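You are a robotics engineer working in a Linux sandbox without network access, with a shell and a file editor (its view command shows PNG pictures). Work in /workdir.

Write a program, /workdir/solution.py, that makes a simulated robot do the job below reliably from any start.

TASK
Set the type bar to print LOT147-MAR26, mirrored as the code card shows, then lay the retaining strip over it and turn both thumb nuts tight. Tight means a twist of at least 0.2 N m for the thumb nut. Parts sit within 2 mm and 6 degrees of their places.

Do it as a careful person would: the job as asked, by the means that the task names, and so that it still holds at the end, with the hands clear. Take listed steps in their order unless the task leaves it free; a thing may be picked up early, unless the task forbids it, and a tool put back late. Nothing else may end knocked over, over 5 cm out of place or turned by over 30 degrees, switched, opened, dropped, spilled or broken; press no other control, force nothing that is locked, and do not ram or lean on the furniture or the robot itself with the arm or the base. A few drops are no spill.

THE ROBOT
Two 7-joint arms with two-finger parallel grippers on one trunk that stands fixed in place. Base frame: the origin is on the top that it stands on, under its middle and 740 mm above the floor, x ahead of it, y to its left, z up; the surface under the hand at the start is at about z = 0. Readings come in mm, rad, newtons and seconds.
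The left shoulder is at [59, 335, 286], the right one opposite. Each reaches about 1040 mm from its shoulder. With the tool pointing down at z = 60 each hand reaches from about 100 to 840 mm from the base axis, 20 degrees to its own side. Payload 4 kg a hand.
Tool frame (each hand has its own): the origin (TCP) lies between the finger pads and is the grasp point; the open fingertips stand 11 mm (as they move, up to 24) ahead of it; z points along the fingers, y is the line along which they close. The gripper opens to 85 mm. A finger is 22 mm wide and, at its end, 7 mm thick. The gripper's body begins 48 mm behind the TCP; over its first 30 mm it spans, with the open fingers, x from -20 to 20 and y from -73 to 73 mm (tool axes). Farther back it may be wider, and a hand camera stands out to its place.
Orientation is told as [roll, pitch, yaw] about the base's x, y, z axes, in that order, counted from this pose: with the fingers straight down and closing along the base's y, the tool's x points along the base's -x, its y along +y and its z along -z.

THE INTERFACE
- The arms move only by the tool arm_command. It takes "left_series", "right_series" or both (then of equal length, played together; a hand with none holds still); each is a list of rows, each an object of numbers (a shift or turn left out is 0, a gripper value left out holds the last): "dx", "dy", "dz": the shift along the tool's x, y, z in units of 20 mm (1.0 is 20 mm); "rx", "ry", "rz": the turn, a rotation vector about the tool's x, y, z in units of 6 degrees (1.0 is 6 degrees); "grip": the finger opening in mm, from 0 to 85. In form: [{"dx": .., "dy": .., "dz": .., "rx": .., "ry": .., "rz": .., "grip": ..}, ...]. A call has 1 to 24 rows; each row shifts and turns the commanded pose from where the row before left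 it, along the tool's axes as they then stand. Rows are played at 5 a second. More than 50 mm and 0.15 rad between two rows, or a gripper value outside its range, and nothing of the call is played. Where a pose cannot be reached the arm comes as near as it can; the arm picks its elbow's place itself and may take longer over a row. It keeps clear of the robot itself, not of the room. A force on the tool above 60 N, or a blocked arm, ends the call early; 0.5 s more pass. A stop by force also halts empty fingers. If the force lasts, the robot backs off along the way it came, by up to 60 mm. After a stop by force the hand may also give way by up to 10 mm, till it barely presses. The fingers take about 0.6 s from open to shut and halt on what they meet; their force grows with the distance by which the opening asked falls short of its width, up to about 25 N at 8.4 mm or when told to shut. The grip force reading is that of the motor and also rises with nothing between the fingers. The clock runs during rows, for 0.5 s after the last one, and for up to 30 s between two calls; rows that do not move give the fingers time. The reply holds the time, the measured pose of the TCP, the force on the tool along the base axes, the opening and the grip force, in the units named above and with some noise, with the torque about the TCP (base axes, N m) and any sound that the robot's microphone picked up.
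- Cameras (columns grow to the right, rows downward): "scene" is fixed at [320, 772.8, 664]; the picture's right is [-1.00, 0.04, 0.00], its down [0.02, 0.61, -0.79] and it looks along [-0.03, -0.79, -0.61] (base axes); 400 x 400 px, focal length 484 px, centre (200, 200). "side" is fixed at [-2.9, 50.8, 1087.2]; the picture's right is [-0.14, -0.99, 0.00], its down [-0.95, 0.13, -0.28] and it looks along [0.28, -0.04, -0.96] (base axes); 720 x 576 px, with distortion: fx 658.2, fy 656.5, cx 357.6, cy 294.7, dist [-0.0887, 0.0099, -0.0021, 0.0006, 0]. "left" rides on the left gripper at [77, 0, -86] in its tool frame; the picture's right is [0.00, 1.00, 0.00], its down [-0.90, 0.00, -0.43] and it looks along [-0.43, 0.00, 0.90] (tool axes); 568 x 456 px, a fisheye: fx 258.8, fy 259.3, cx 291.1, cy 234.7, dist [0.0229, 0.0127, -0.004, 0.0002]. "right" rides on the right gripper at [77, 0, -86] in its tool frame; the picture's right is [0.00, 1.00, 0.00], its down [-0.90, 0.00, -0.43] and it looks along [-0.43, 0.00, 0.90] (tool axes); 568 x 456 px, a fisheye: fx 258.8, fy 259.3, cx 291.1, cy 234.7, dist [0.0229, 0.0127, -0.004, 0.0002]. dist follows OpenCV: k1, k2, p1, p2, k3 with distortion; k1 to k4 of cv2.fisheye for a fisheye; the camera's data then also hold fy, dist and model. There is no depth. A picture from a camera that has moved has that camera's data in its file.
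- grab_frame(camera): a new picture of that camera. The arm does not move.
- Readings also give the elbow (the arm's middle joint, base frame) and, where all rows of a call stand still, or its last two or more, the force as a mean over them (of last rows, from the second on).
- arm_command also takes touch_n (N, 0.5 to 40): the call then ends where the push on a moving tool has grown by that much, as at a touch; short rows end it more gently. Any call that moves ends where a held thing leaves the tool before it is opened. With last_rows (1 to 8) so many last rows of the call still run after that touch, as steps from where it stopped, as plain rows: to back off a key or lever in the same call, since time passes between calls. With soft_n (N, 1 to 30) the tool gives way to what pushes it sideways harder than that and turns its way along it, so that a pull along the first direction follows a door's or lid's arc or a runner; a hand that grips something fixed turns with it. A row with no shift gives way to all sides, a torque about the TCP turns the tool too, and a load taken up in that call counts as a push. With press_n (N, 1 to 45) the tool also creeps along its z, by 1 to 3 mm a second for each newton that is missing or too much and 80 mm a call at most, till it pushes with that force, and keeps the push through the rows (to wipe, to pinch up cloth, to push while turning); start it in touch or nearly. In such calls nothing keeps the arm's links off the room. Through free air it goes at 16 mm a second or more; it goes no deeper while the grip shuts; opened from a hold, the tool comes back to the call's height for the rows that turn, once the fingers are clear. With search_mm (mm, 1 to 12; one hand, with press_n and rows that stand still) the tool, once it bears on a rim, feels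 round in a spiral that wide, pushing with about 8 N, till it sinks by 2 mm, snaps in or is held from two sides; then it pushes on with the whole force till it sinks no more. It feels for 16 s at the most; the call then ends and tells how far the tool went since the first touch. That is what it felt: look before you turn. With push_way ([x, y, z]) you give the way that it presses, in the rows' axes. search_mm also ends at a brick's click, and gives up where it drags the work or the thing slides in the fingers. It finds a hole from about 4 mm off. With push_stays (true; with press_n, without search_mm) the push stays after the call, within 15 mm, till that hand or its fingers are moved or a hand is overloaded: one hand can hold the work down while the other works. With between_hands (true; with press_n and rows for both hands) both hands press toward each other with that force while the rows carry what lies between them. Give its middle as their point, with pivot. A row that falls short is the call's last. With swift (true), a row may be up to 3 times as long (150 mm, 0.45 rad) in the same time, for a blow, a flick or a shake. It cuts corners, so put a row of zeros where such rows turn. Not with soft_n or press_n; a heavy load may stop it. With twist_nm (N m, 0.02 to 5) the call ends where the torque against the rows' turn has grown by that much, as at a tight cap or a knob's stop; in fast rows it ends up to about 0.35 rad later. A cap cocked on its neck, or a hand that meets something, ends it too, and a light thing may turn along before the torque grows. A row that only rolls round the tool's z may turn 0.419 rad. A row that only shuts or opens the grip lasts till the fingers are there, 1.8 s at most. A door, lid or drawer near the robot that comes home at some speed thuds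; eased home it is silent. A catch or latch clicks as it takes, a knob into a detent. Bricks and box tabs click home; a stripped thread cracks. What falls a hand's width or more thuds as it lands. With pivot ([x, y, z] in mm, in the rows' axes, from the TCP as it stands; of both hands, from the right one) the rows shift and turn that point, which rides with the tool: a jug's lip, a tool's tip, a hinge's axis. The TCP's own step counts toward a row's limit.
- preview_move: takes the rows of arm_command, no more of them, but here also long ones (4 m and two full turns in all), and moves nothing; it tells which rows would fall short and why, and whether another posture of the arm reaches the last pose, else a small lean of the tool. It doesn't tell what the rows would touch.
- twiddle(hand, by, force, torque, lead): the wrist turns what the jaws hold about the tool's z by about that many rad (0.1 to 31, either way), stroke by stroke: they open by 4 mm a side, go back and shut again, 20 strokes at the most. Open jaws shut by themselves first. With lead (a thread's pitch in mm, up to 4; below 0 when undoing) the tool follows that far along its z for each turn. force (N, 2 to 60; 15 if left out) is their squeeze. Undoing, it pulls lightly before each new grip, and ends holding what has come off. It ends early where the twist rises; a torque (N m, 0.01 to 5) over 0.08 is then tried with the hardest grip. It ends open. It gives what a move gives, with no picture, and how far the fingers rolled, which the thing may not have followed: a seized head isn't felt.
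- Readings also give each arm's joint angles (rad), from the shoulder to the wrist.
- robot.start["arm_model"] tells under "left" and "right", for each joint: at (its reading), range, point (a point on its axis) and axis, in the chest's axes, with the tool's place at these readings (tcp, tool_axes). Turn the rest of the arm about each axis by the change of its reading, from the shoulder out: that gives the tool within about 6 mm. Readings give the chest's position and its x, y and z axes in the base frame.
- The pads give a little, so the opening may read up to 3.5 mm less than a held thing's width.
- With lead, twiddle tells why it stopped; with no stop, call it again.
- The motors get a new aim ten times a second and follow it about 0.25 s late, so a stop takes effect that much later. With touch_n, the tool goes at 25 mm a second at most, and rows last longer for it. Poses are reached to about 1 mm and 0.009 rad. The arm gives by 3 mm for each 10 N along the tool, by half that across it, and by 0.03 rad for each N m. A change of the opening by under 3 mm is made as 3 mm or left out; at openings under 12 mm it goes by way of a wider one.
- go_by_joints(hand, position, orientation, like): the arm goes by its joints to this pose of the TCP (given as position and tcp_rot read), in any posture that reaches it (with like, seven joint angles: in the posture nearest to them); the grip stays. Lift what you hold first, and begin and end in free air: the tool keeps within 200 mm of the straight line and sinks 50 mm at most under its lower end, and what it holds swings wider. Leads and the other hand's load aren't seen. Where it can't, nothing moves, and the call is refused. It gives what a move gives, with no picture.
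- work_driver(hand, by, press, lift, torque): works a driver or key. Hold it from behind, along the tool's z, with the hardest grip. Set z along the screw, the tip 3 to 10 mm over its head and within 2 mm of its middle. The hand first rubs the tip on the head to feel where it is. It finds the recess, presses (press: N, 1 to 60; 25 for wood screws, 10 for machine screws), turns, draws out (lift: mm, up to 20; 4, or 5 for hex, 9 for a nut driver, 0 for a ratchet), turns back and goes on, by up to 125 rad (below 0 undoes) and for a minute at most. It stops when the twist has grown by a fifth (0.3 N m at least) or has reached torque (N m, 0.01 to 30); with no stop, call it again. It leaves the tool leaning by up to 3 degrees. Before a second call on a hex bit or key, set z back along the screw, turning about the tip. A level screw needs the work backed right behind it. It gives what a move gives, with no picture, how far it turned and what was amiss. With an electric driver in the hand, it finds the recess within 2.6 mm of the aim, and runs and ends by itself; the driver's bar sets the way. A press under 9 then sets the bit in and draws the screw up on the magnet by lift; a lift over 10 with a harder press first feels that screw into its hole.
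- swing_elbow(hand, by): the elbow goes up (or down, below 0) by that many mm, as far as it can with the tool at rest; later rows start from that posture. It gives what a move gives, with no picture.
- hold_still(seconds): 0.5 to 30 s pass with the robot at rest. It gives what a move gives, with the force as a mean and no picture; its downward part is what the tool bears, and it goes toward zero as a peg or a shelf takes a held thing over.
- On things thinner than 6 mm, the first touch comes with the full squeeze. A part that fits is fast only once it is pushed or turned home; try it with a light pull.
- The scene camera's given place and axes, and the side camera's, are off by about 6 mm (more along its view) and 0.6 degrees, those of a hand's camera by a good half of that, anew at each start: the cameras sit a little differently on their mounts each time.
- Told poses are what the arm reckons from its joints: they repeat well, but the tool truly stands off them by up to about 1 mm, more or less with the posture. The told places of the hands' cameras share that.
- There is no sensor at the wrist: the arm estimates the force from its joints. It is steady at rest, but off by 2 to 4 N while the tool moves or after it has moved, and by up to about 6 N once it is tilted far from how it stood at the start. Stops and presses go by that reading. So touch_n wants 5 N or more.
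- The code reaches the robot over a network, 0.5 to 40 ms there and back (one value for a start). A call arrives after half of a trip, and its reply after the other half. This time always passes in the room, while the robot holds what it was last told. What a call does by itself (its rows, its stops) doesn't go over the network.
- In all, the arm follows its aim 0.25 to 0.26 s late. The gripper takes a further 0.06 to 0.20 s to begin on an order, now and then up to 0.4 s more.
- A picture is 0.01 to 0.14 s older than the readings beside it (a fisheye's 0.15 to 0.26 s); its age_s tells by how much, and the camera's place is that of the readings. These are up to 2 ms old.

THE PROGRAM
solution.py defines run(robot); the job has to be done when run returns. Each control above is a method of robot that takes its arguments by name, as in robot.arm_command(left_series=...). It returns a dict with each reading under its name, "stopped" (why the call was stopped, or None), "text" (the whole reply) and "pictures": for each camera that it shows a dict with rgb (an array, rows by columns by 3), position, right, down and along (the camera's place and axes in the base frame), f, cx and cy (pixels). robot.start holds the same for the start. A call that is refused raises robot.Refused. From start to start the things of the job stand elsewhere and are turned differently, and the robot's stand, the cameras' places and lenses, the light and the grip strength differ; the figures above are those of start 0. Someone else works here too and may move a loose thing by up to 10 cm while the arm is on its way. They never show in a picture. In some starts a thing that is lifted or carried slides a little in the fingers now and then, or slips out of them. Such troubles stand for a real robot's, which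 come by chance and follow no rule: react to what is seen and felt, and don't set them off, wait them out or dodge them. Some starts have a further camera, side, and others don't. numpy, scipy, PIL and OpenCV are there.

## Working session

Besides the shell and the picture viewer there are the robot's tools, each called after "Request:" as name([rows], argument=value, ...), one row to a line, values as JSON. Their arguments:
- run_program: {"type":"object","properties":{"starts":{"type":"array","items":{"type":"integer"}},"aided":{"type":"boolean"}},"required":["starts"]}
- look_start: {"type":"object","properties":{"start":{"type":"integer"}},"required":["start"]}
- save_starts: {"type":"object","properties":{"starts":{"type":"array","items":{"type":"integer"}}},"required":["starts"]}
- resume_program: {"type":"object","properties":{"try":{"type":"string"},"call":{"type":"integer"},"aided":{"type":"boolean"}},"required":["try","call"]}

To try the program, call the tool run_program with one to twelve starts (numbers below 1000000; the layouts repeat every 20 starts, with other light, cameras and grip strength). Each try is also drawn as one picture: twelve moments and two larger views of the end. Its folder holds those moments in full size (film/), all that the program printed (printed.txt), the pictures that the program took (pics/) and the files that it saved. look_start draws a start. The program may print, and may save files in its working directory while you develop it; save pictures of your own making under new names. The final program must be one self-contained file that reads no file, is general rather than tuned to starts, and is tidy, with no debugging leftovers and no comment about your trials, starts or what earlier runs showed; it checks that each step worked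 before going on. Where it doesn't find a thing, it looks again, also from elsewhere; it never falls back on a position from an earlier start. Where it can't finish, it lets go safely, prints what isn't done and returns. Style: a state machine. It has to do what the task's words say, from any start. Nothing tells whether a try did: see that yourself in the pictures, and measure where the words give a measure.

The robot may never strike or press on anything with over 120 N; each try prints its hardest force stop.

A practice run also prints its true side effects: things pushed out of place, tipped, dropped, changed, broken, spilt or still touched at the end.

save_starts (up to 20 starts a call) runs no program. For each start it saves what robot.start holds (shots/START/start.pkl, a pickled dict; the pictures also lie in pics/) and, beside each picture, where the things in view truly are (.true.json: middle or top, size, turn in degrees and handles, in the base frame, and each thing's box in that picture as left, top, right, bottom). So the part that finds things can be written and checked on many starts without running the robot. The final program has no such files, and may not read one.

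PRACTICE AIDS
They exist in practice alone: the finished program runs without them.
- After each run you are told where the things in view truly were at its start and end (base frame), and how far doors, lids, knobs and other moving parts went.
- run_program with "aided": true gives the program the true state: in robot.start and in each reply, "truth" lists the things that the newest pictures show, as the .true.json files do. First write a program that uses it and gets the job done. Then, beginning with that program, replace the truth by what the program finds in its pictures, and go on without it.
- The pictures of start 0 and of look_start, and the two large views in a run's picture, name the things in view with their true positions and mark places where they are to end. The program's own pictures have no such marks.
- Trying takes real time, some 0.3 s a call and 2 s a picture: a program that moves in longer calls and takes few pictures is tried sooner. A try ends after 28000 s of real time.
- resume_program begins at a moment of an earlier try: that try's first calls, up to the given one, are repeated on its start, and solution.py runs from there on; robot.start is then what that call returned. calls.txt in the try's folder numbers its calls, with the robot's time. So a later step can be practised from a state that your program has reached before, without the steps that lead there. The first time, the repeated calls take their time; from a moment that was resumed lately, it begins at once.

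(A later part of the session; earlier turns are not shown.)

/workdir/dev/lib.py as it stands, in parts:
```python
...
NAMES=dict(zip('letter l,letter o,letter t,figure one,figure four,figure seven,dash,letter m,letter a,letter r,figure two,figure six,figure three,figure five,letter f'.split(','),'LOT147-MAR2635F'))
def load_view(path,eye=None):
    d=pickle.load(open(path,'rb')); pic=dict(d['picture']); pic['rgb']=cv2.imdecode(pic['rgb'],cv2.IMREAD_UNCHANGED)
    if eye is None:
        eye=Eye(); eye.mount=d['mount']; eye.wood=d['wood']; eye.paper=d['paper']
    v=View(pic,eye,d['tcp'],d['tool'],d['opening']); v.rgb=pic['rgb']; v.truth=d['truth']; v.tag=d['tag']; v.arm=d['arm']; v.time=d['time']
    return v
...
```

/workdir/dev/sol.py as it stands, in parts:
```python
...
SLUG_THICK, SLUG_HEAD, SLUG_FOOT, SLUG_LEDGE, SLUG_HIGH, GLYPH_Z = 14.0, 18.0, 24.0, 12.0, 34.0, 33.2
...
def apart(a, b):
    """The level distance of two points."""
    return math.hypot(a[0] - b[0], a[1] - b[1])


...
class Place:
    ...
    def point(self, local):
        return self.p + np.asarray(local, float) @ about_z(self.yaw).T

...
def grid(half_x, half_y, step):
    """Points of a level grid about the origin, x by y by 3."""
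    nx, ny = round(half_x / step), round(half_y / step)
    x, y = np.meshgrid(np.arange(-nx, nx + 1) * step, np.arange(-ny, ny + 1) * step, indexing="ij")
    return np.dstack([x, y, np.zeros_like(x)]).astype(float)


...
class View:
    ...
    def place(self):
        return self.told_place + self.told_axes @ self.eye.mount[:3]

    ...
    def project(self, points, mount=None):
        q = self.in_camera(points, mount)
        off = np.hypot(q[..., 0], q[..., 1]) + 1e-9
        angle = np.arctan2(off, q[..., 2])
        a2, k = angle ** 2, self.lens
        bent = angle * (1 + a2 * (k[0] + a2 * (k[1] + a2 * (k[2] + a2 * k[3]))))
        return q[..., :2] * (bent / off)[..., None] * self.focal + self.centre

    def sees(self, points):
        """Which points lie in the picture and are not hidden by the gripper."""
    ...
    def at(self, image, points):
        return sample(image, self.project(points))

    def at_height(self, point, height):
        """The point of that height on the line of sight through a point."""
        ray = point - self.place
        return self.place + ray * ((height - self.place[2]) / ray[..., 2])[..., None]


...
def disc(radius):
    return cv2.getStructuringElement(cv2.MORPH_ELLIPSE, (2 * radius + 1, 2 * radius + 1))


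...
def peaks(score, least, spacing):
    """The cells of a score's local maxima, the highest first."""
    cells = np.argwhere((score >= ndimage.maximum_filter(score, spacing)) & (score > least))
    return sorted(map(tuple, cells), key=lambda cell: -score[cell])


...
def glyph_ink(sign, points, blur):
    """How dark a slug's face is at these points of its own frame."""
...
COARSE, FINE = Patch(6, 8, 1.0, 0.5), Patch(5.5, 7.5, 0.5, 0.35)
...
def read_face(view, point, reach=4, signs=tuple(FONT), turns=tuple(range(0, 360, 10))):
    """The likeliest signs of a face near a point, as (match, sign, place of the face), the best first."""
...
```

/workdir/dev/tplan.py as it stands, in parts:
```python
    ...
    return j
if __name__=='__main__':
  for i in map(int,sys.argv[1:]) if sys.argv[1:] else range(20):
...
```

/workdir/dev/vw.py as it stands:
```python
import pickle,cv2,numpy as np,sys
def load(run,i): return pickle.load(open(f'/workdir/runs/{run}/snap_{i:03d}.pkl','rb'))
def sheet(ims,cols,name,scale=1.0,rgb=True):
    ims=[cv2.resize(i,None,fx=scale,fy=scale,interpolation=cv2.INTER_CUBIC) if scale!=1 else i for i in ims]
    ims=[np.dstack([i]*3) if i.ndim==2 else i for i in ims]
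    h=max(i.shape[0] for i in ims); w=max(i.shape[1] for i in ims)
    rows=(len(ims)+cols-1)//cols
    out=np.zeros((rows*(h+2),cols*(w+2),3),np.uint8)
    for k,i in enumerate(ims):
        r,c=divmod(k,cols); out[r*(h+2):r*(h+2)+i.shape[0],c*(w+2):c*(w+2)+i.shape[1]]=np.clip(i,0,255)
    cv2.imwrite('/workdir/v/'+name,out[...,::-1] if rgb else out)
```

```bash
cd /workdir; cat src/e_scene.py src/f_plan.py
```

```text
# ---------------------------------------------------------------- scene

TABLE_MIDDLE, TABLE_HALF, CELL = np.array([370.0, 0.0, 0.0]), (330.0, 580.0), 2.5
MAST_COLUMNS, ARM_RADIUS, HAND_RADIUS = [((10.0, 0.0), 60.0, 150.0), ((-10.0, 0.0), 45.0, np.inf)], 55.0, 80.0
LOOSE_TOP = TRAY_FLOOR + SLUG_HIGH


class Scene:
    """Where the things stand, as far as the cameras have told, and how much room they leave."""

    def __init__(self, arms):
        self.arms = arms
        self.slugs = {sign: Slug(sign) for sign in FONT}
        self.strip, self.nuts = Strip(), [Nut(1), Nut(-1)]
        self.steps = [self.slugs[sign] for sign in CODE] + [self.strip] + self.nuts
        self.bar, self.specks, self.trays = None, [], []
        self.card_y = self.card_x = np.zeros(1)

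    def loose(self):
        return [part for part in [*self.slugs.values(), self.strip, *self.nuts] if part.place is not None and not part.done]

    def survey(self, views):
        """Takes the places of everything that is not yet put in from views of the whole table."""
        table = grid(*TABLE_HALF, CELL) + TABLE_MIDDLE
        self.bar = self.bar or self.find_bar(views, table + 18 * UP)
        if self.bar is None:
            raise Trouble("the type bar is not in sight")
        if not self.strip.done:
            strip = find_strip(views, table + (REST_TOP + STRIP_THICK) * UP)
            self.strip.place = strip and Place(strip.p + REST_TOP * UP, strip.yaw)
        self.find_cards(views, table)
        self.find_specks(views, table + 28 * UP)
        waiting = [nut for nut in self.nuts if not nut.done]
        found = [point for score, point in find_nuts(views, TABLE_MIDDLE + NUT_HIGH * UP, *TABLE_HALF, self.is_table) if score > 0.4]
        found = sorted(found[:len(waiting)], key=lambda point: point[1])
        for nut in waiting:
            nut.place = Place(found.pop(0) - NUT_HIGH * UP, self.bar.yaw) if found else None

    @staticmethod
    def find_bar(views, table):
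        tone, seen = mosaic(views, table, "tone")
        grey = morph(seen & (tone > 0.55) & (tone < 1.7), cv2.MORPH_CLOSE, 1)
        for blob in blobs(morph(grey, cv2.MORPH_OPEN, 7), 1500):
            place, size = long_box(table[blob])
            if abs(size[0] - PLATE_SIZE[0]) < 40 and abs(size[1] - PLATE_SIZE[1]) < 25:
                return place
        return None

    def find_cards(self, views, table):
        """Finds the line at the table's far side where the standing cards and other large things begin."""
        tone, seen = mosaic(views, table, "tone")
        pale = seen & (tone > 0.55) & (table[..., 0] > self.bar.p[0] + 100)
        if self.strip.place is not None:
            pale &= box_gap(table, self.strip.place, STRIP_SIZE) > 10
        large = morph(morph(pale, cv2.MORPH_CLOSE, 3), cv2.MORPH_OPEN, 8)
        front = np.where(large, table[..., 0], table[-1, 0, 0] - 60).min(axis=0)
        self.card_y = table[0, :, 1]
        self.card_x = ndimage.grey_erosion(front, structure=-0.3 * CELL * np.abs(np.arange(-12, 13)))

    def find_specks(self, views, table):
        """Notes the small pale things on the table, which have to be read from close by."""
        tone, seen = mosaic(views, table, "tone")
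        ground = cv2.medianBlur(np.clip(50 * tone + 128, 0, 255).astype(np.uint8), 25) / 50 - 128 / 50
        pale = morph(seen & (tone > np.maximum(ground + 0.45, 0.2)) & (tone < 1.7) & self.is_table(table), cv2.MORPH_OPEN, 1)
        specks = [table[blob].mean(axis=0) for blob in blobs(pale, 14) if blob.sum() < 500]
        self.specks = [speck for speck in specks if self.card_gap(speck * [1, 1, 0]) > 20]
        for slug in self.slugs.values():
            slug.place = slug.place if slug.done else None

    def read_slugs(self, view, centre):
        """Notes the places of the slugs that stand round a point at the height of their faces, and gives them."""
        read = []
        for _, sign, face in find_faces(view, centre, 120, self.is_table):
            slug = self.slugs[sign]
            if not slug.done and slug not in read:
                if slug.place is None or apart(slug.place.p, face.p) > 5:
                    self.trays.append(Place(face.p * [1, 1, 0], face.yaw))
                slug.place = slug.stand_under(face, self.bar.yaw)
                self.specks = [speck for speck in self.specks if apart(speck, face.p) > 18]
                read.append(slug)
        return read

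    def robot_gap(self, points):
        columns = MAST_COLUMNS + [(arm.shoulder[:2], ARM_RADIUS, np.inf) for arm in self.arms]
        return np.min([np.maximum(np.linalg.norm(points[..., :2] - middle, axis=-1) - radius, points[..., 2] - top)
                       for middle, radius, top in columns], axis=0)

    def card_gap(self, points):
        face = np.interp(points[..., 1], self.card_y, self.card_x) + CARD_LEAN * np.minimum(points[..., 2], CARD_HIGH)
        return np.maximum(face - points[..., 0], points[..., 2] - CARD_HIGH)

    def is_table(self, points):
        """Which points lie over the table or a tray."""
        level_points = points * [1, 1, 0]
        free = (self.card_gap(level_points) > 4) & (self.robot_gap(points) > 15) & (box_gap(points, self.bar, PLATE_SIZE) > 6)
        if self.strip.place is not None and not self.strip.done:
            free &= box_gap(points, self.strip.place, STRIP_SIZE) > 6
        return free

    def tall_gap(self, points, arm):
        """The distance of points from the cards and from the rest of the robot, with its other hand parked."""
        other = next(other for other in self.arms if other is not arm).parking.p
        hand = np.maximum(np.linalg.norm(points[..., :2] - other[:2], axis=-1) - HAND_RADIUS, other[2] - 25 - points[..., 2])
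        return np.minimum(np.minimum(self.card_gap(points), self.robot_gap(points)), hand).min()

    def travel_gap(self, points, arm):
        """The distance of points from everything, wherever the loose things may be."""
        bar = np.maximum(box_gap(points, self.bar, PLATE_SIZE), points[..., 2] - POCKET_FLOOR - SLUG_HIGH) if self.bar else np.inf
        return min(self.tall_gap(points, arm), np.min(bar), points[..., 2].min() - LOOSE_TOP)

    def low_gap(self, points, part):
        """The distance of points from the bar and from the loose things other than this part."""
        blocks = [(other.place, other.size, other.place.p[2] + other.high) for other in self.loose() if other is not part]
        blocks += [(Place(speck), (26.0, 26.0), LOOSE_TOP) for speck in self.specks]
        blocks += [(self.bar, PLATE_SIZE, PLATE_TOP), (self.bar, BAR_SIZE, POCKET_FLOOR + SLUG_HIGH)]
        return min(np.maximum(box_gap(points, place, size), points[..., 2] - top).min() for place, size, top in blocks)

    def free_spots(self, part):
        """Points of the bare table beyond the bar that leave room for a hand, the nearest to the part first."""
        points = (grid(150, 60, 30) @ about_z(self.bar.yaw).T + self.bar.p + [130, 0, 0]).reshape(-1, 3)
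        spots = [point for point in points if self.card_gap(point) > 60 and self.low_gap(point, part) > 40
                 and all(box_gap(point, tray, (76.0, 84.0)) > 25 for tray in self.trays)]
        return sorted(spots, key=lambda point: apart(point, part.place.p))


def hull_points(poses, opening, load=None):
    """The outside of the hand, and of a load given in the tool frame, at each of the poses."""
    hull = hand_hull(round(opening))
    hull = hull if load is None else np.concatenate([hull, load])
    return np.concatenate([pose.p + hull @ pose.axes.T for pose in poses])


# ---------------------------------------------------------------- planning

TRAVEL_HEIGHTS, TRAVEL_GAP = (0.0, 90.0, 120.0, 160.0, 200.0, 250.0, 300.0, 350.0), 8.0
HOVER = POCKET_FLOOR + SLUG_HIGH + 10.0


@dataclass(frozen=True, eq=False)
class Plan:
    """A grasp and the place to which it brings the part: its own, or a spot from which it is taken anew."""
    cost: float
    grasp: Grasp
    target: Place
    final: bool


def thinned(poses, step=36.0, turn=8.4):
    """As few of the poses as keep the steps between them within that shift and turn; the first is left out."""
    kept = [poses[0]]
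    for pose, following in zip(poses[1:], poses[2:]):
        if (np.linalg.norm(following.p - kept[-1].p) > step
                or math.hypot(following.yaw - kept[-1].yaw, following.tilt - kept[-1].tilt) > turn):
            kept.append(pose)
    return kept[1:] + [poses[-1]]


class Planner:
    """Chooses routes, places to look from and grasps."""

    def __init__(self, scene):
        self.scene = scene

    def is_free(self, arm, pose, opening=60.0):
        return arm.reaches(pose) and self.scene.travel_gap(hull_points([pose], opening), arm) > TRAVEL_GAP

    def route(self, arm, goal, opening, load=None):
        """Poses that lead up as far as needed, across and down to the goal."""
        for height in TRAVEL_HEIGHTS:
            start, end = arm.pose.at_least(height), goal.at_least(height)
            across = [start, *line(start, arm.eased(start), 9.0), *map(arm.eased, line(start, end, 9.0, 2.75)),
                      *line(arm.eased(end), end, 9.0)]
            if (all(arm.reaches(pose, 4.0) for pose in across)
                    and self.scene.travel_gap(hull_points(across, opening, load), arm) > TRAVEL_GAP):
                up = line(arm.pose, start, 30.0) + [start] if start.p[2] > arm.pose.p[2] + 1 else []
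                down = [end] + line(end, goal, 30.0) if end.p[2] > goal.p[2] + 1 else []
                return up + thinned(across) + down + [goal] * 2
        raise Trouble(f"the {arm.name} hand has no free way")

    def overlooks(self, arm, point, height, yaws):
        """Free poses with the camera about over a point, the best first."""
        for rise, behind, yaw, aside in itertools.product((0, 40, 90), (10, -30, 50, 90), yaws, (0, -60, 60)):
            shift = Pose(point, yaw).axes @ [behind - CAMERA_AT[0], aside, 0]
            pose = arm.wound(Pose((point + shift) * [1, 1, 0] + (height + rise) * UP, yaw))
            if self.is_free(arm, pose):
                yield pose

    def first_look(self, part, grasp):
        yaws = grasp.pose.yaw + np.array([0.0, 90.0, -90.0])
        for pose in self.overlooks(grasp.arm, part.place.p, part.look_height, yaws):
            return pose
        raise Trouble(f"no hand can look at the {part.name}")

    def second_look(self, part, grasp, first):
        """A pose, over the grasp where that can be, from which the camera sees the part at another angle."""
        def slope(camera):
            ray = camera - part.place.p - part.high * UP
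            return ray / ray[2]

        arm, yaws = grasp.arm, grasp.arm.pose.yaw + np.array([0.0, 90.0, -90.0])
        over = [] if grasp.pose.tilt else [grasp.pose.at_least(height) for height in (75.0, 95.0, 120.0)]
        for pose in itertools.chain(over, self.overlooks(arm, part.place.p, 95.0, yaws)):
            if (self.is_free(arm, pose, grasp.width + part.finger_room)
                    and apart(slope(pose.p + pose.axes @ CAMERA_AT), slope(first.place)) > 0.3):
                return pose
        raise Trouble(f"no hand can look at the {part.name}")

    def pose_cost(self, part, grasp, pose, swing=0.0):
        """How awkward it is to come down to a pose and to turn there; infinite where it cannot be done."""
        arm, opening = grasp.arm, grasp.width + part.finger_room
        poses = [pose] + [replace(pose, yaw=pose.yaw - turn) for turn in np.arange(swing, 0, -20)]
        if not all(arm.reaches(each) for each in poses) or not self.is_free(arm, pose.at_least(120.0), opening):
            return math.inf
        gap = self.scene.tall_gap(hull_points(poses, opening), arm)
        return max(arm.strain(each) for each in poses) + max(0.0, 1 - gap / 25) ** 2 if gap > 3 else math.inf

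    def grasp_cost(self, part, grasp, present):
        arm, cost = grasp.arm, self.pose_cost(part, grasp, grasp.pose)
        if cost == math.inf:
            return cost
        gap = self.scene.low_gap(hull_points([grasp.pose], grasp.width + part.finger_room), part)
        cost += 3 * max(0.0, 1 - gap / 8) ** 2 + abs(grasp.pose.tilt) / 30 if gap > 0.5 else math.inf
        return cost + (abs(grasp.pose.yaw - arm.pose.yaw) / 900 if arm is present else 0.3) - arm.side * part.place.p[1] / 1000

    def direct(self, part, present):
        """The best plan that puts the part in its place at once, or None."""
        plans = []
        for grasp in (grasp for arm in self.scene.arms for grasp in part.grasps(arm)):
            cost = self.grasp_cost(part, grasp, present)
            for target in part.targets(grasp) if cost < math.inf else []:
                pose = grasp.pose_for(target)
                turning = abs(pose.yaw - grasp.pose.yaw) / 900
                plans.append(Plan(cost + turning + self.pose_cost(part, grasp, pose, part.swing), grasp, target, True))
        return min((plan for plan in plans if plan.cost < math.inf), key=lambda plan: plan.cost, default=None)

    def by_way_of_spot(self, part, present):
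        """The best plan that brings the part to a free spot from which it can be put in its place, or None."""
        grasps = [(self.grasp_cost(part, grasp, present), grasp) for arm in self.scene.arms for grasp in part.other_grasps(arm)]
        best = sorted((pair for pair in grasps if pair[0] < math.inf), key=lambda pair: pair[0])[:3]
        return self.to_spot(part, [grasp for _, grasp in best], present) if best else None

    def to_spot(self, part, grasps, present):
        """A plan with one of these grasps for the nearest free spot at which the part is handy, or None."""
        for spot, turn in itertools.product(self.scene.free_spots(part)[:6], (0.0, 180.0, 90.0, -90.0)):
            target = Place(spot, self.scene.bar.yaw + turn)
            for grasp in grasps if self.is_handy(part, target, present) else []:
                if self.pose_cost(part, grasp, grasp.pose_for(target)) < 0.5:
                    return Plan(0.0, grasp, target, False)
        return None

    def is_handy(self, part, place, present):
        """Whether the part could be put in at once if it stood at that place."""
        actual, part.place = part.place, place
        plan = self.direct(part, present)
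        part.place = actual
        return plan is not None

    def plan(self, part, present):
        plan = self.direct(part, present) or self.by_way_of_spot(part, present)
        if plan is None:
            raise Trouble(f"no hand can take the {part.name}")
        return plan
```

```bash
cd /workdir; cat src/g_job.py; cat dev/hook.py dev/lib.py
```

```text
# ---------------------------------------------------------------- the job

MOST_TROUBLES = 8
TIGHT_TORQUE = 0.22


class Job:
    """The state machine. Each state is a method that gives the next state, or None at the end."""

    def __init__(self, robot):
        self.robot = robot
        self.arms = [Arm(name, robot) for name in ("left", "right")]
        self.scene = Scene(self.arms)
        self.planner = Planner(self.scene)
        self.arm, self.part, self.plan, self.held = self.arms[0], None, None, None
        self.troubles = 0

    def run(self):
        state = self.begin
        while state is not None:
            try:
                state = state()
            except (Trouble, self.robot.Refused) as trouble:
                state = self.after_trouble(trouble, state)

    # -------- moves

    def travel(self, goal, opening=None):
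        arm, load = self.arm, None
        if self.held is not None:
            load = (self.part.corners(self.held.place) - self.held.pose.p) @ self.held.pose.axes
        arm.move(self.planner.route(arm, goal, self.held.width if self.held else opening or arm.opening, load), opening)

    def park(self):
        if np.linalg.norm(self.arm.pose.p - self.arm.parking.p) > 20:
            self.travel(self.arm.parking)
        if self.arm.is_bent_back:
            self.arm.straighten()

    def use(self, arm):
        if arm is not self.arm:
            self.park()
            self.arm = arm

    def view_from(self, pose, opening=None):
        self.travel(pose, opening)
        return self.arm.view()

    def view_of(self, point, height):
        """A view from above a point, by the arm on that side if it can."""
        for arm in sorted(self.arms, key=lambda arm: -arm.side * point[1] - 100 * (arm is self.arm)):
            for pose in self.planner.overlooks(arm, point, height, (90 * arm.side, 180, -90 * arm.side, 0)):
                self.use(arm)
                return self.view_from(pose, 60.0)
        return None

    # -------- states

    def begin(self):
        for arm in self.arms:
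            learn_colours(arm.view(self.robot.start["pictures"][arm.name]))
        self.use(self.arms[1])
        self.park()
        return self.survey

    def survey(self):
        """Looks over the whole table, each hand over its half."""
        views = []
        for arm in sorted(self.arms, key=lambda arm: arm is not self.arm):
            self.use(arm)
            shift = 40.0 * (self.troubles % 3 - 1) if self.troubles else 0.0
            for y in (150.0 + shift, 380.0 + shift):
                pose = arm.wound(Pose(np.array([340.0, y * arm.side, 290.0]), 90 * arm.side))
                views.append(self.view_from(arm.eased(pose), 85.0))
        self.scene.survey(views)
        return self.calibrate

    def calibrate(self):
        """Lets each hand look at the empty bar from several sides, to learn its camera's mount and the bar's place."""
        bar = self.scene.bar
        for arm in sorted((arm for arm in self.arms if arm.bar is None), key=lambda arm: arm is not self.arm):
            self.use(arm)
            sides = [(110, 90 * arm.side), (-20, 90 * arm.side), (-20, 180), (-90, -90 * arm.side)]
            poses = [arm.eased(arm.wound(Pose(bar.p + [0.0, y * arm.side, 115.0], yaw))) for y, yaw in sides]
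            views = [self.view_from(pose, 60.0) for pose in poses]
            mount, place, share = calibrate(views[2:] + views[:2], bar)
            if share < 0.7:
                raise Trouble(f"the {arm.name} camera's views of the bar do not agree")
            arm.eye.mount, arm.bar = mount, place
            self.scene.bar = place
        return self.choose_part

    def choose_part(self):
        self.part = next((part for part in self.scene.steps if not part.done), None)
        if self.part is None:
            return self.finish
        if self.arm.is_bent_back:
            self.park()
        return self.search if self.part.place is None else self.find_part

    def search(self):
        """Reads the next group of unread slugs."""
        specks = self.scene.specks
        if not isinstance(self.part, Slug) or not specks:
            raise Trouble(f"the {self.part.name} is not in sight")
        groups = [[other for other in specks if apart(other, speck) < 110] for speck in specks]
        centre = np.mean(max(groups, key=len), axis=0) * [1, 1, 0] + (TRAY_FLOOR + GLYPH_Z) * UP
        nearest = min(specks, key=lambda speck: apart(speck, centre))
        view = self.view_of(centre, 125.0)
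        self.scene.specks = [speck for speck in specks if speck is not nearest]
        if view is not None:
            self.scene.read_slugs(view, centre)
        return self.choose_part

    def find_part(self):
        """Looks at the part from above and then from where the hand comes down, which gives its height too."""
        part, expected = self.part, self.part.place
        grasp = self.planner.plan(part, self.arm).grasp
        self.use(grasp.arm)
        first = self.view_from(self.planner.first_look(part, grasp), grasp.width + part.finger_room)
        if not part.sight(first, self.scene):
            raise Trouble(f"the {part.name} is no longer where it was")
        grasp = self.planner.plan(part, self.arm).grasp
        if apart(part.place.p, expected.p) > 30 or grasp.arm is not self.arm:
            return self.find_part
        place = part.measure(first, self.view_from(self.planner.second_look(part, grasp, first)))
        if place is None:
            self.count_trouble(f"the {part.name} has moved")
            return self.find_part
        part.place = place
        return self.pick_up

    def pick_up(self):
        part = self.part
        self.plan = self.planner.plan(part, self.arm)
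        grasp = self.plan.grasp
        self.use(grasp.arm)
        arm, clear = self.arm, max(12.0, part.high - part.tip_height + 6)
        self.travel(grasp.pose.raised(clear), grasp.width + part.finger_room)
        if arm.lower(clear):
            raise Trouble(f"the fingers touched something beside the {part.name}")
        width = arm.grip(0.0)
        if not -3.5 < width - grasp.width < 2.0:
            raise Trouble(f"the fingers did not close on the {part.name}")
        self.held = grasp
        arm.move(line(arm.pose, arm.pose.raised(LOOSE_TOP + TRAVEL_GAP + 2 - part.place.p[2]), 12.0))
        return self.carry if self.plan.final else self.set_down

    def carry(self):
        """Brings the part over its place and looks how it sits in the fingers."""
        part, arm, target = self.part, self.arm, self.plan.target
        view = self.view_from(self.held.pose_for(target).raised(HOVER - target.p[2]))
        seen = part.find_in_hand(view, self.held.place_at(*arm.measured()), arm)
        if seen is None:
            raise Trouble(f"the {part.name} has shifted in the fingers")
        self.held = replace(self.held, pose=arm.pose_reached(), place=seen)
        if isinstance(part, Slug):
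            shift = fit_bar(view, arm.bar, CODE.index(part.sign) + 2).p - arm.bar.p
            self.plan = replace(self.plan, target=Place(target.p + shift, target.yaw))
        return self.put_in

    def put_in(self):
        """Lowers the part into its place, feeling for the way in where it meets a rim."""
        part, arm = self.part, self.arm
        seated = self.held.pose_for(self.plan.target)
        above = part.rim - part.seat + 4
        arm.go(seated.raised(above), step=10.0)
        touched = arm.lower(0.0, above + 3)
        if touched and arm.pose.p[2] - seated.p[2] > part.seat_doubt:
            arm.feel_in(8, 3)
        if abs(arm.pose.p[2] - seated.p[2]) > part.seat_doubt + 2:
            raise Trouble(f"the {part.name} did not go in")
        return self.run_down if isinstance(part, Nut) else self.check_seat

    def let_go(self):
        self.arm.grip(self.held.width + self.part.release_room)
        self.held = None
        self.arm.move(line(self.arm.pose, self.arm.pose.raised(30.0), 15.0))

    def check_seat(self):
        part, target = self.part, self.plan.target
        pose = self.held.pose_for(target).raised(45.0)
        self.let_go()
        self.arm.go(pose)
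        part.place = part.find_near(self.arm.view(), target)
        if part.place is None or apart(part.place.p, target.p) > 1.8 or abs(wrapped(part.place.yaw - target.yaw)) > 6:
            raise Trouble(f"the {part.name} does not sit in its place")
        part.done = True
        return self.choose_part

    def set_down(self):
        """Stands the part on a free spot, from which it is taken anew."""
        pose = self.held.pose_for(self.plan.target)
        self.travel(pose.raised(16.0))
        self.arm.lower(10.0, 10.0)
        self.let_go()
        self.part.place = self.plan.target
        return self.find_part

    def strokes(self, start, count):
        """Turns the nut clockwise, in strokes short enough for the fingers to pass the end slug."""
        nut, arm = self.part, self.arm
        for _ in range(count):
            start = start.raised(-THREAD_PITCH * nut.swing / 360).at_least(self.lowest)
            end = replace(start, yaw=start.yaw - nut.swing)
            arm.move([0.0, *line(start, end, turn=23.5), end, NUT_WIDE + nut.release_room, *line(end, start, turn=23.5)], free=False)
        return start

    def run_down(self):
        """Turns the nut down its thread till it is tight."""
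        nut, arm, target = self.part, self.arm, self.plan.target
        free_thread = nut.seat - BAR_TOP - STRIP_THICK
        self.lowest = self.held.pose_for(target).p[2] - free_thread
        start = arm.pose.raised(self.lowest + free_thread - arm.pose.p[2])
        self.held = None
        start = self.strokes(start, round(360 * free_thread / THREAD_PITCH / nut.swing) + 2)
        for _ in range(6):
            start = self.strokes(start, 4)
            reading = self.robot.twiddle(hand=arm.name, by=1.0, force=60, torque=TIGHT_TORQUE, lead=THREAD_PITCH)
            arm.take_over(reading)
            arm.opening = arm.value("gripper_width")
            arm.go(start)
            if "rose to the torque" in (reading["stopped"] or ""):
                self.strokes(start, 4)
                arm.move(line(arm.pose, arm.pose.raised(35.0), 15.0))
                nut.done = True
                return self.choose_part
        raise Trouble(f"the {nut.name} does not get tight")

    def finish(self):
        self.park()
        missing = [part.name for part in self.scene.steps if not part.done]
        print("Not done: " + ", ".join(missing) if missing else "Done: the type is set and clamped.")
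        return None

    # -------- troubles

    def count_trouble(self, what):
        print(what)
        self.troubles += 1

    def after_trouble(self, trouble, state):
        self.count_trouble(trouble)
        if state == self.finish:
            return None
        return self.recover if self.troubles <= MOST_TROUBLES else self.finish

    def recover(self):
        """Stands down what the hand still holds; else frees the hand and looks over the table anew."""
        arm = self.arm
        if self.held is not None and abs(arm.grip(0.0) - self.held.width) < 4:
            arm.go(arm.pose.raised(max(0.0, HOVER - self.held.place_at(*arm.measured()).p[2])), step=15.0)
            self.plan = self.planner.to_spot(self.part, [self.held], arm)
            if self.plan is None:
                raise Trouble(f"there is no free spot for the {self.part.name}")
            return self.set_down
        self.held = None
        arm.grip(min(85.0, max(arm.opening, arm.value("gripper_width") + 12)))
        arm.go(arm.pose.at_least(100.0), step=15.0)
        return self.survey


def run(robot):
    Job(robot).run()


# ---- development hook
import pickle as _pickle, time as _time
_count = [0]
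_tag = [""]
_truth = [None]


def _view(self, picture=None):
    truth = self.robot.start.get("truth")
    if picture is None:
        reply = self.robot.grab_frame(camera=self.name)
        picture, truth = reply["pictures"][self.name], reply.get("truth")
    _truth[0] = truth
    tcp, tool = self.measured()
    pic = dict(picture)
    pic["rgb"] = cv2.imencode(".png", np.asarray(picture["rgb"]))[1]
    _pickle.dump(dict(picture=pic, arm=self.name, tcp=tcp, tool=tool, opening=self.value("gripper_width"), truth=truth,
                      tag=_tag[0], mount=self.eye.mount.copy(), wood=self.eye.wood, paper=self.eye.paper,
                      time=self.reading["time"]), open(f"view_{_count[0]:03d}.pkl", "wb"))
    _count[0] += 1
    return View(picture, self.eye, tcp, tool, self.value("gripper_width"))


Arm.view = _view
_log = open("log.txt", "w")


def log(*a):
    print(*a, file=_log, flush=True)


def _f(x, n=1):
    if isinstance(x, Place):
        return f"{np.round(x.p, n).tolist()}@{x.yaw:.{n}f}"
    if isinstance(x, Pose):
        return f"{np.round(x.p, n).tolist()}@{x.yaw:.{n}f}" + (f"t{x.tilt:.0f}" if abs(x.tilt) > 1 else "")
    return str(x)


_NAMES = dict(zip('LOT147-MAR2635F', 'letter l,letter o,letter t,figure one,figure four,figure seven,dash,letter m,letter a,letter r,figure two,figure six,figure three,figure five,letter f'.split(',')))


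def _true(part):
    key = _NAMES[part.sign] + " slug" if isinstance(part, Slug) else "strip" if isinstance(part, Strip) else "nut"
    return [(t["centre"], t["yaw"], t.get("tilt")) for t in _truth[0] or [] if key in t["name"]]


class _Spy:
    def __init__(self, robot):
        self._r, self.start, self.Refused, self.n = robot, robot.start, robot.Refused, 0

    def __getattr__(self, name):
        def call(**kw):
            self.n += 1
            r = getattr(self._r, name)(**kw)
            if name != "grab_frame":
                h = kw.get("hand") or ("left" if "left_series" in kw else "right")
                extra = {k: v for k, v in r.items() if not k.startswith(("left_", "right_", "chest", "text", "time", "stopped", "pictures", "truth")) and "joints allow" not in k}
                q = r[h + "_joint angles"]
                if r["stopped"] or extra or name == "go_by_joints" or max(abs(q[0]), abs(q[2]), abs(q[6])) > 2.9 or r[h + "_elbow"][2] < 500:
                    log("      call", self.n, name, h[0], r[h + "_position"], "F", r[h + "_ft_force"], "w", r[h + "_gripper_width"], (r["stopped"] or "").replace("the force on the tool changed by as much as was asked; the commanded pose now lies on the row's line, as far along as the tool got", "TOUCH"), extra or "",
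                        ("q", q, r[h + "_elbow"]) if max(abs(q[0]), abs(q[2]), abs(q[6])) > 2.9 or r[h + "_elbow"][2] < 500 else "")
            return r
        return call


def _wrap(name):
    inner = getattr(Job, name)

    def state(self):
        _tag[0] = name + ":" + (self.part.name if self.part else "")
        n0, v0, c0 = self.robot.n, _count[0], _time.process_time()
        before = self.held
        try:
            return inner(self)
        except Exception as e:
            log("   !!", repr(e))
            raise
        finally:
            more = ""
            if name == "calibrate":
                more = [(a.name, np.round(a.eye.mount * [1, 1, 1, 57.3, 57.3, 57.3], 2).tolist(), _f(a.bar, 2)) for a in self.arms]
            if name == "survey":
                more = f"bar {_f(self.scene.bar)} strip {_f(self.scene.strip.place)} nuts {[_f(n.place) for n in self.scene.nuts]} specks {len(self.scene.specks)}"
            if name == "search":
                more = "".join(s for s, p in self.scene.slugs.items() if p.place is not None) + f" specks {len(self.scene.specks)}"
            if name in ("find_part", "check_seat"):
                more = f"{_f(self.part.place)} true {_true(self.part)}"
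            if name == "check_seat" and self.part.place is not None:
                more += f" off {np.round(self.part.place.p - self.plan.target.p, 2).tolist()}"
            if name == "pick_up" and self.plan:
                more = f"{_f(self.plan.grasp.pose)} final {self.plan.final} w {self.arm.value('gripper_width')}"
            if name == "carry" and self.held is not None and before is not None:
                e = before.place_at(self.held.pose.p, self.held.pose.axes)
                more = f"{_f(self.held.pose)} in hand {np.round((self.held.place.p - e.p) @ self.held.pose.axes, 2).tolist()} {wrapped(self.held.place.yaw - e.yaw):.1f} true {_true(self.part)}"
            log(f"{n0} v{v0} t{self.arm.reading['time']:.0f} c{_time.process_time() - c0:.0f}", self.arm.name[0], _tag[0], more)
    state.__name__ = name
    setattr(Job, name, state)


for _name in "recover survey calibrate search find_part pick_up carry put_in check_seat set_down run_down finish".split():
    _wrap(_name)


def run(robot):
    Job(_Spy(robot)).run()
import sys,pickle,glob,json,numpy as np,cv2,types,os
sys.path.insert(0,'/workdir/dev')
from vw import sheet,load
def build():
    src=''.join(open(f).read() for f in sorted(glob.glob('/workdir/src/[a-y]_*.py')))
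    open('/workdir/dev/sol.py','w').write(src)
build()
import sol
from sol import *
def tool_of(rpy): return Rotation.from_euler('xyz',rpy).as_matrix()@TOOL_DOWN
def start_views(i):
    s=pickle.load(open(f'/workdir/shots/{i}/start.pkl','rb'))
    V=[View(s['pictures'][h],Eye(),np.array(s[h+'_position']),tool_of(s[h+'_tcp_rot']),85) for h in('left','right')]
    T={}
    for f in glob.glob(f'/workdir/shots/{i}/pics/*.true.json'):
        for t in json.load(open(f))['things']: T[t['name']+str(t['centre'])*('nut' in t['name'])]=t
    return s,V,T
NAMES=dict(zip('letter l,letter o,letter t,figure one,figure four,figure seven,dash,letter m,letter a,letter r,figure two,figure six,figure three,figure five,letter f'.split(','),'LOT147-MAR2635F'))
def load_view(path,eye=None):
    d=pickle.load(open(path,'rb')); pic=dict(d['picture']); pic['rgb']=cv2.imdecode(pic['rgb'],cv2.IMREAD_UNCHANGED)
    if eye is None:
        eye=Eye(); eye.mount=d['mount']; eye.wood=d['wood']; eye.paper=d['paper']
    v=View(pic,eye,d['tcp'],d['tool'],d['opening']); v.rgb=pic['rgb']; v.truth=d['truth']; v.tag=d['tag']; v.arm=d['arm']; v.time=d['time']
    return v
def run_views(run,shared=True):
    eyes={'left':Eye(),'right':Eye()}; out=[]
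    for f in sorted(glob.glob(f'/workdir/runs/{run}/view_*.pkl')):
        arm=pickle.load(open(f,'rb'))['arm']
        out.append(load_view(f,eyes[arm] if shared else None))
    return out
def truth_of(views):
    T={}
    for v in views:
        for t in v.truth or []: T[t['name']+str([round(c/20) for c in t['centre']])*('nut' in t['name'])]=t
    return T
```

```bash
cd /workdir; cut -c1-230 runs/014_start41/log.txt | tail -70; cat runs/014_start41/printed.txt | tail -20
```

```text
228 v62 t433 c1 l search:slug R LOTMAF-1234567 specks 2
231 v63 t437 c1 l search:slug R LOTMAF-1234567 specks 1
233 v64 t445 c2 r search:slug R LOTMARF-1234567 specks 0
   !! Trouble('the slug R is no longer where it was')
236 v65 t448 c1 r find_part:slug R [366.2, -250.1, 4.0]@268.4 true [([365.0, -250.0, 17.0], -90.0, 0)]
238 v66 t451 c0 r recover:slug R 
240 v66 t466 c7 l survey:slug R bar [265.6, -99.6, 0.0]@-90.2 strip [446.2, -100.0, 12.0]@-90.0 nuts ['[485.5, -277.5, 0.0]@-90.2', '[380.5, -78.0, 0.0]@-90.2'] specks 6
249 v70 t466 c0 l calibrate:slug R [('left', [3.03, 3.71, -0.79, -0.02, -0.07, -0.42], '[265.36, -99.49, 0.0]@-90.11'), ('right', [1.36, 1.1, 1.8, 0.42, -0.03, 0.13], '[265.55, -99.55, 0.0]@-90.25')]
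249 v70 t478 c1 r search:slug R LOTMAF-12457 specks 3
252 v71 t486 c0 l search:slug R LOTMAF-1234567 specks 1
255 v72 t493 c1 r search:slug R LOTMARF-1234567 specks 0
   !! Trouble('the slug R is no longer where it was')
258 v73 t495 c1 r find_part:slug R [366.2, -250.0, 4.0]@268.6 true [([365.0, -250.0, 17.0], -90.0, 0)]
260 v74 t499 c0 r recover:slug R 
262 v74 t514 c6 l survey:slug R bar [265.6, -99.6, 0.0]@-90.2 strip [446.2, -100.0, 12.0]@-90.0 nuts ['[485.5, -276.0, 0.0]@-90.2', '[379.0, -78.0, 0.0]@-90.2'] specks 9
271 v78 t514 c0 l calibrate:slug R [('left', [3.03, 3.71, -0.79, -0.02, -0.07, -0.42], '[265.36, -99.49, 0.0]@-90.11'), ('right', [1.36, 1.1, 1.8, 0.42, -0.03, 0.13], '[265.55, -99.55, 0.0]@-90.25')]
271 v78 t526 c1 r search:slug R LOTMAF-12457 specks 6
274 v79 t528 c1 r search:slug R LOTMAF-12457 specks 5
276 v80 t536 c1 l search:slug R LOTMAF-1234567 specks 3
279 v81 t540 c1 l search:slug R LOTMAF-1234567 specks 2
281 v82 t547 c1 r search:slug R LOTMAF-1234567 specks 1
284 v83 t551 c1 r search:slug R LOTMARF-1234567 specks 0
   !! Trouble('the slug R is no longer where it was')
286 v84 t554 c1 r find_part:slug R [366.0, -249.8, 4.0]@268.9 true [([365.0, -250.0, 17.0], -90.0, 0)]
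288 v85 t557 c0 r recover:slug R 
290 v85 t572 c7 l survey:slug R bar [265.6, -99.6, 0.0]@-90.2 strip [446.2, -101.2, 12.0]@-90.0 nuts ['[485.5, -277.5, 0.0]@-90.2', '[379.0, -78.0, 0.0]@-90.2'] specks 8
299 v89 t572 c0 l calibrate:slug R [('left', [3.03, 3.71, -0.79, -0.02, -0.07, -0.42], '[265.36, -99.49, 0.0]@-90.11'), ('right', [1.36, 1.1, 1.8, 0.42, -0.03, 0.13], '[265.55, -99.55, 0.0]@-90.25')]
299 v89 t585 c1 r search:slug R LOTMAF-12457 specks 5
302 v90 t593 c1 l search:slug R LOTMAF-1234567 specks 3
305 v91 t597 c1 l search:slug R LOTMAF-1234567 specks 2
307 v92 t605 c1 r search:slug R LOTMARF-1234567 specks 1
   !! Trouble('the slug R is no longer where it was')
310 v93 t607 c1 r find_part:slug R [366.2, -249.9, 4.0]@268.6 true [([365.0, -250.0, 17.0], -90.0, 0)]
312 v94 t610 c0 r recover:slug R 
314 v94 t625 c7 l survey:slug R bar [265.6, -99.6, 0.0]@-90.2 strip [446.2, -101.2, 12.0]@-90.0 nuts ['[485.5, -277.5, 0.0]@-90.2', '[379.0, -78.0, 0.0]@-90.2'] specks 6
323 v98 t625 c0 l calibrate:slug R [('left', [3.03, 3.71, -0.79, -0.02, -0.07, -0.42], '[265.36, -99.49, 0.0]@-90.11'), ('right', [1.36, 1.1, 1.8, 0.42, -0.03, 0.13], '[265.55, -99.55, 0.0]@-90.25')]
323 v98 t638 c1 r search:slug R LOTMAF-12457 specks 3
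326 v99 t646 c1 l search:slug R LOTMAF-1234567 specks 1
329 v100 t653 c1 r search:slug R LOTMARF-1234567 specks 0
   !! Trouble('the slug R is no longer where it was')
332 v101 t655 c1 r find_part:slug R [365.9, -249.9, 4.0]@268.8 true [([365.0, -250.0, 17.0], -90.0, 0)]
334 v102 t658 c0 r recover:slug R 
336 v102 t673 c6 l survey:slug R bar [265.6, -99.6, 0.0]@-90.2 strip [445.0, -101.2, 12.0]@-90.0 nuts ['[485.5, -277.5, 0.0]@-90.2', '[379.0, -78.0, 0.0]@-90.2'] specks 8
345 v106 t673 c0 l calibrate:slug R [('left', [3.03, 3.71, -0.79, -0.02, -0.07, -0.42], '[265.36, -99.49, 0.0]@-90.11'), ('right', [1.36, 1.1, 1.8, 0.42, -0.03, 0.13], '[265.55, -99.55, 0.0]@-90.25')]
345 v106 t685 c1 r search:slug R LOTMAF-12457 specks 5
348 v107 t692 c0 l search:slug R LOTMAF-1234567 specks 3
351 v108 t696 c1 l search:slug R LOTMAF-1234567 specks 2
353 v109 t703 c1 r search:slug R LOTMAF-1234567 specks 1
356 v110 t706 c1 r search:slug R LOTMARF-1234567 specks 0
   !! Trouble('the slug R is no longer where it was')
358 v111 t708 c1 r find_part:slug R [365.9, -250.0, 4.0]@268.6 true [([365.0, -250.0, 17.0], -90.0, 0)]
360 v112 t712 c0 r recover:slug R 
362 v112 t726 c6 l survey:slug R bar [265.6, -99.6, 0.0]@-90.2 strip [446.2, -101.2, 12.0]@-90.0 nuts ['[485.5, -276.0, 0.0]@-90.2', '[380.5, -78.0, 0.0]@-90.2'] specks 8
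371 v116 t726 c0 l calibrate:slug R [('left', [3.03, 3.71, -0.79, -0.02, -0.07, -0.42], '[265.36, -99.49, 0.0]@-90.11'), ('right', [1.36, 1.1, 1.8, 0.42, -0.03, 0.13], '[265.55, -99.55, 0.0]@-90.25')]
371 v116 t739 c0 r search:slug R LOTMAF-12457 specks 5
374 v117 t746 c1 l search:slug R LOTMAF-1234567 specks 3
377 v118 t750 c1 l search:slug R LOTMAF-1234567 specks 2
379 v119 t758 c1 r search:slug R LOTMAF-1234567 specks 1
382 v120 t762 c0 r search:slug R LOTMAF-1234567 specks 0
   !! Trouble('the slug R is not in sight')
384 v121 t762 c0 r search:slug R LOTMAF-1234567 specks 0
384 v121 t764 c0 r recover:slug R 
386 v121 t781 c7 l survey:slug R bar [265.6, -99.6, 0.0]@-90.2 strip [446.2, -100.0, 12.0]@-90.0 nuts ['[485.5, -277.5, 0.0]@-90.2', '[380.5, -78.0, 0.0]@-90.2'] specks 6
395 v125 t781 c0 l calibrate:slug R [('left', [3.03, 3.71, -0.79, -0.02, -0.07, -0.42], '[265.36, -99.49, 0.0]@-90.11'), ('right', [1.36, 1.1, 1.8, 0.42, -0.03, 0.13], '[265.55, -99.55, 0.0]@-90.25')]
395 v125 t794 c1 r search:slug R LOTMAF-12457 specks 3
398 v126 t801 c1 l search:slug R LOTMAF-1234567 specks 1
401 v127 t808 c2 r search:slug R LOTMARF-1234567 specks 0
   !! Trouble('the slug R is no longer where it was')
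404 v128 t811 c1 r find_part:slug R [366.3, -249.7, 4.0]@268.3 true [([365.0, -250.0, 17.0], -90.0, 0)]
406 v129 t815 c0 r finish:slug R 
the slug R is no longer where it was
the slug R is no longer where it was
the slug R is no longer where it was
the slug R is no longer where it was
the slug R is no longer where it was
the slug R is no longer where it was
the slug R is no longer where it was
the slug R is not in sight
the slug R is no longer where it was
Not done: slug R, slug 2, slug 6, retaining strip, right thumb nut, left thumb nut
```

```bash
cd /workdir/dev; cat > t6.py <<'E'
from lib import *
ims=[]
for n in (64,65,72,73):
    v=load_view(f'/workdir/runs/014_start41/view_{n:03d}.pkl')
    c=np.array([365,-250,GLYPH_Z])
    print(n,v.tag,v.tcp,v.opening,v.sees(c[None]))
    r=read_face(v,c)
    print([(round(a,2),b,np.round(f.p,1),round(f.yaw)) for a,b,f in r])
    a,b,f=r[0]
    points, ink = f.point(FINE.points), glyph_ink(b, FINE.points, 0.35)
    light, ground = v.at(v.light, points), ink < 0.1
    white = np.median(light[ground])
    print(v.sees(points[::11, ::15]).all(), np.median(light[ink > 0.85])/white, np.percentile(light[ground], 8)/white, np.median(v.at(v.tone, points)[ground]))
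    im=v.rgb.copy(); p=v.project(c).astype(int); cv2.circle(im,tuple(p),30,(255,0,0),1); ims.append(im)
sheet(ims,2,'a.png')
E
python t6.py
```

```text
64 search:slug R [ 366.8 -315.6  125.4] 60.0 [ True]
[(np.float64(0.93), 'R', array([ 366.2, -250.3,   33.2]), 269), (np.float64(0.65), 'F', array([ 366. , -250.4,   33.2]), 271), (np.float64(0.59), '5', array([ 368.8, -253.2,   33.2]), 189), (np.float64(0.56), '6', array([ 366.6, -251.1,   33.2]), 101)]
True 0.23399012 0.770384 0.8322496
65 find_part:slug R [ 364.2 -317.1  100.1] 34.0 [ True]
[(np.float64(0.94), 'R', array([ 366. , -250. ,   33.2]), 270), (np.float64(0.64), 'F', array([ 365.8, -250.1,   33.2]), 271), (np.float64(0.58), '6', array([ 368.5, -252.6,   33.2]), 170), (np.float64(0.5), 'M', array([ 366.2, -250.1,   33.2]), 91)]
True 0.18256034 0.69488543 0.8242657
72 search:slug R [ 366.7 -315.8  124.7] 60.0 [ True]
[(np.float64(0.93), 'R', array([ 366.2, -250.2,   33.2]), 269), (np.float64(0.65), 'F', array([ 366. , -250.3,   33.2]), 271), (np.float64(0.65), '3', array([ 361.6, -253.3,   33.2]), 158), (np.float64(0.54), '6', array([ 366.6, -251. ,   33.2]), 101)]
True 0.2261218 0.7144536 0.82242084
73 find_part:slug R [ 364.8 -317.2  100.1] 34.0 [ True]
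[(np.float64(0.92), 'R', array([ 366.1, -250.2,   33.2]), 269), (np.float64(0.65), '3', array([ 361.3, -253.2,   33.2]), 157), (np.float64(0.62), 'F', array([ 365.9, -250.3,   33.2]), 270), (np.float64(0.51), '6', array([ 366.5, -250.9,   33.2]), 101)]
True 0.18458714 0.65362316 0.82065314
```

View /workdir/v/a.png

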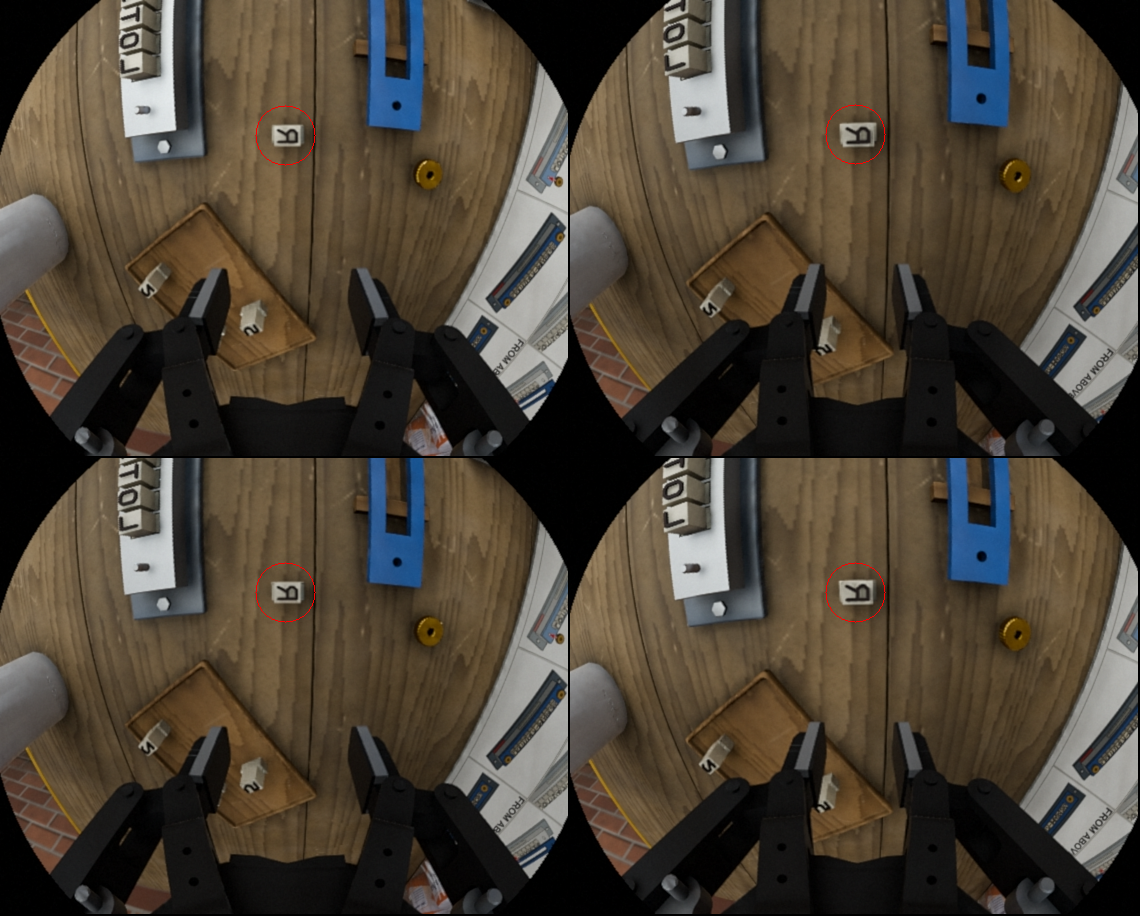

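```bash
cd /workdir/dev; cat > t6.py <<'E'
from lib import *
ims=[]
for n in (64,65,73):
    v=load_view(f'/workdir/runs/014_start41/view_{n:03d}.pkl')
    c=np.array([365,-250,GLYPH_Z])
    a,b,f=read_face(v,c)[0]
    g=grid(9,11,0.05)
    im=v.at(v.rgb,f.point(g)).copy()
    ink=glyph_ink(b,g,0.35)
    im[(np.abs(ink-0.1)<0.01)]=(255,0,0)
    im[(np.abs(np.maximum(np.abs(g[...,0])-5.5,np.abs(g[...,1])-7.5))<0.04)]=(0,255,0)
    ims.append(im)
sheet(ims,3,'a.png')
E
python t6.py
```

```text
(no output)
```

View /workdir/v/a.png

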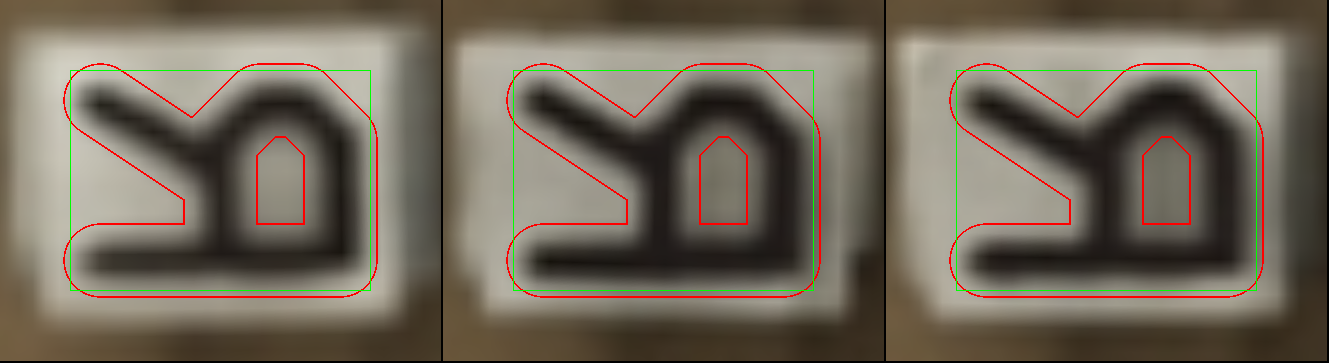

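```bash
cd /workdir/dev; nproc; cat > t7.py <<'E'
from lib import *
from multiprocessing import Pool
def work(path):
    v=load_view(path)
    if not v.tag.startswith(('search','find_part:slug')) or v.truth is None: return []
    sl={NAMES[t['name'].replace(' slug','').replace('the ','')]:t for t in v.truth if 'slug' in t['name']}
    centre=np.r_[v.place[:2],GLYPH_Z+4]
    points = grid(120, 120, 1.0) + centre
    light, tone = v.at(v.light, points), v.at(v.tone, points)
    white = cv2.morphologyEx(light, cv2.MORPH_CLOSE, disc(3))
    pale = cv2.GaussianBlur((tone > 0.25).astype(np.float32), (0, 0), 3.0)
    ink = cv2.GaussianBlur(np.where(tone > 0.1, 1 - light / (white + 1), 0).astype(np.float32), (0, 0), 3.5)
    score = ink * (pale > 0.6) * v.sees(points)
    out=[]
    for cell in peaks(score, 0.04, 11)[:30]:
        best, second = read_face(v, points[cell])[:2]
        a,b,f=best
        if a<0.7: continue
        pts, k = f.point(FINE.points), glyph_ink(b, FINE.points, 0.35)
        l, g = v.at(v.light, pts), k < 0.1
        w = np.median(l[g])
        t=sl.get(b)
        ok=t is not None and apart(v.at_height(f.p,t['centre'][2]+16.2),t['centre'])<4
        near=min([apart(v.at_height(f.p,t['centre'][2]+16.2),t['centre']) for t in sl.values()]+[999])
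        inbar=t is not None and t['centre'][2]>30
        out.append((path,b,ok,inbar,near,a,a-second[0],bool(v.sees(pts[::11, ::15]).all()),np.median(l[k > 0.85])/w, np.percentile(l[g], 8)/w, np.median(v.at(v.tone, pts)[g]),f.p))
    return out
if __name__=='__main__':
    fs=sorted(glob.glob('/workdir/runs/01[2-9]_start*/view_*.pkl'))
    with Pool(4) as p: R=sum(p.map(work,fs),[])
    pickle.dump(R,open('/tmp/faces.pkl','wb'))
    print(len(R))
E
time python t7.py
```

```text
2
1800
real	1m58.863s
user	3m27.314s
sys	0m12.755s
```

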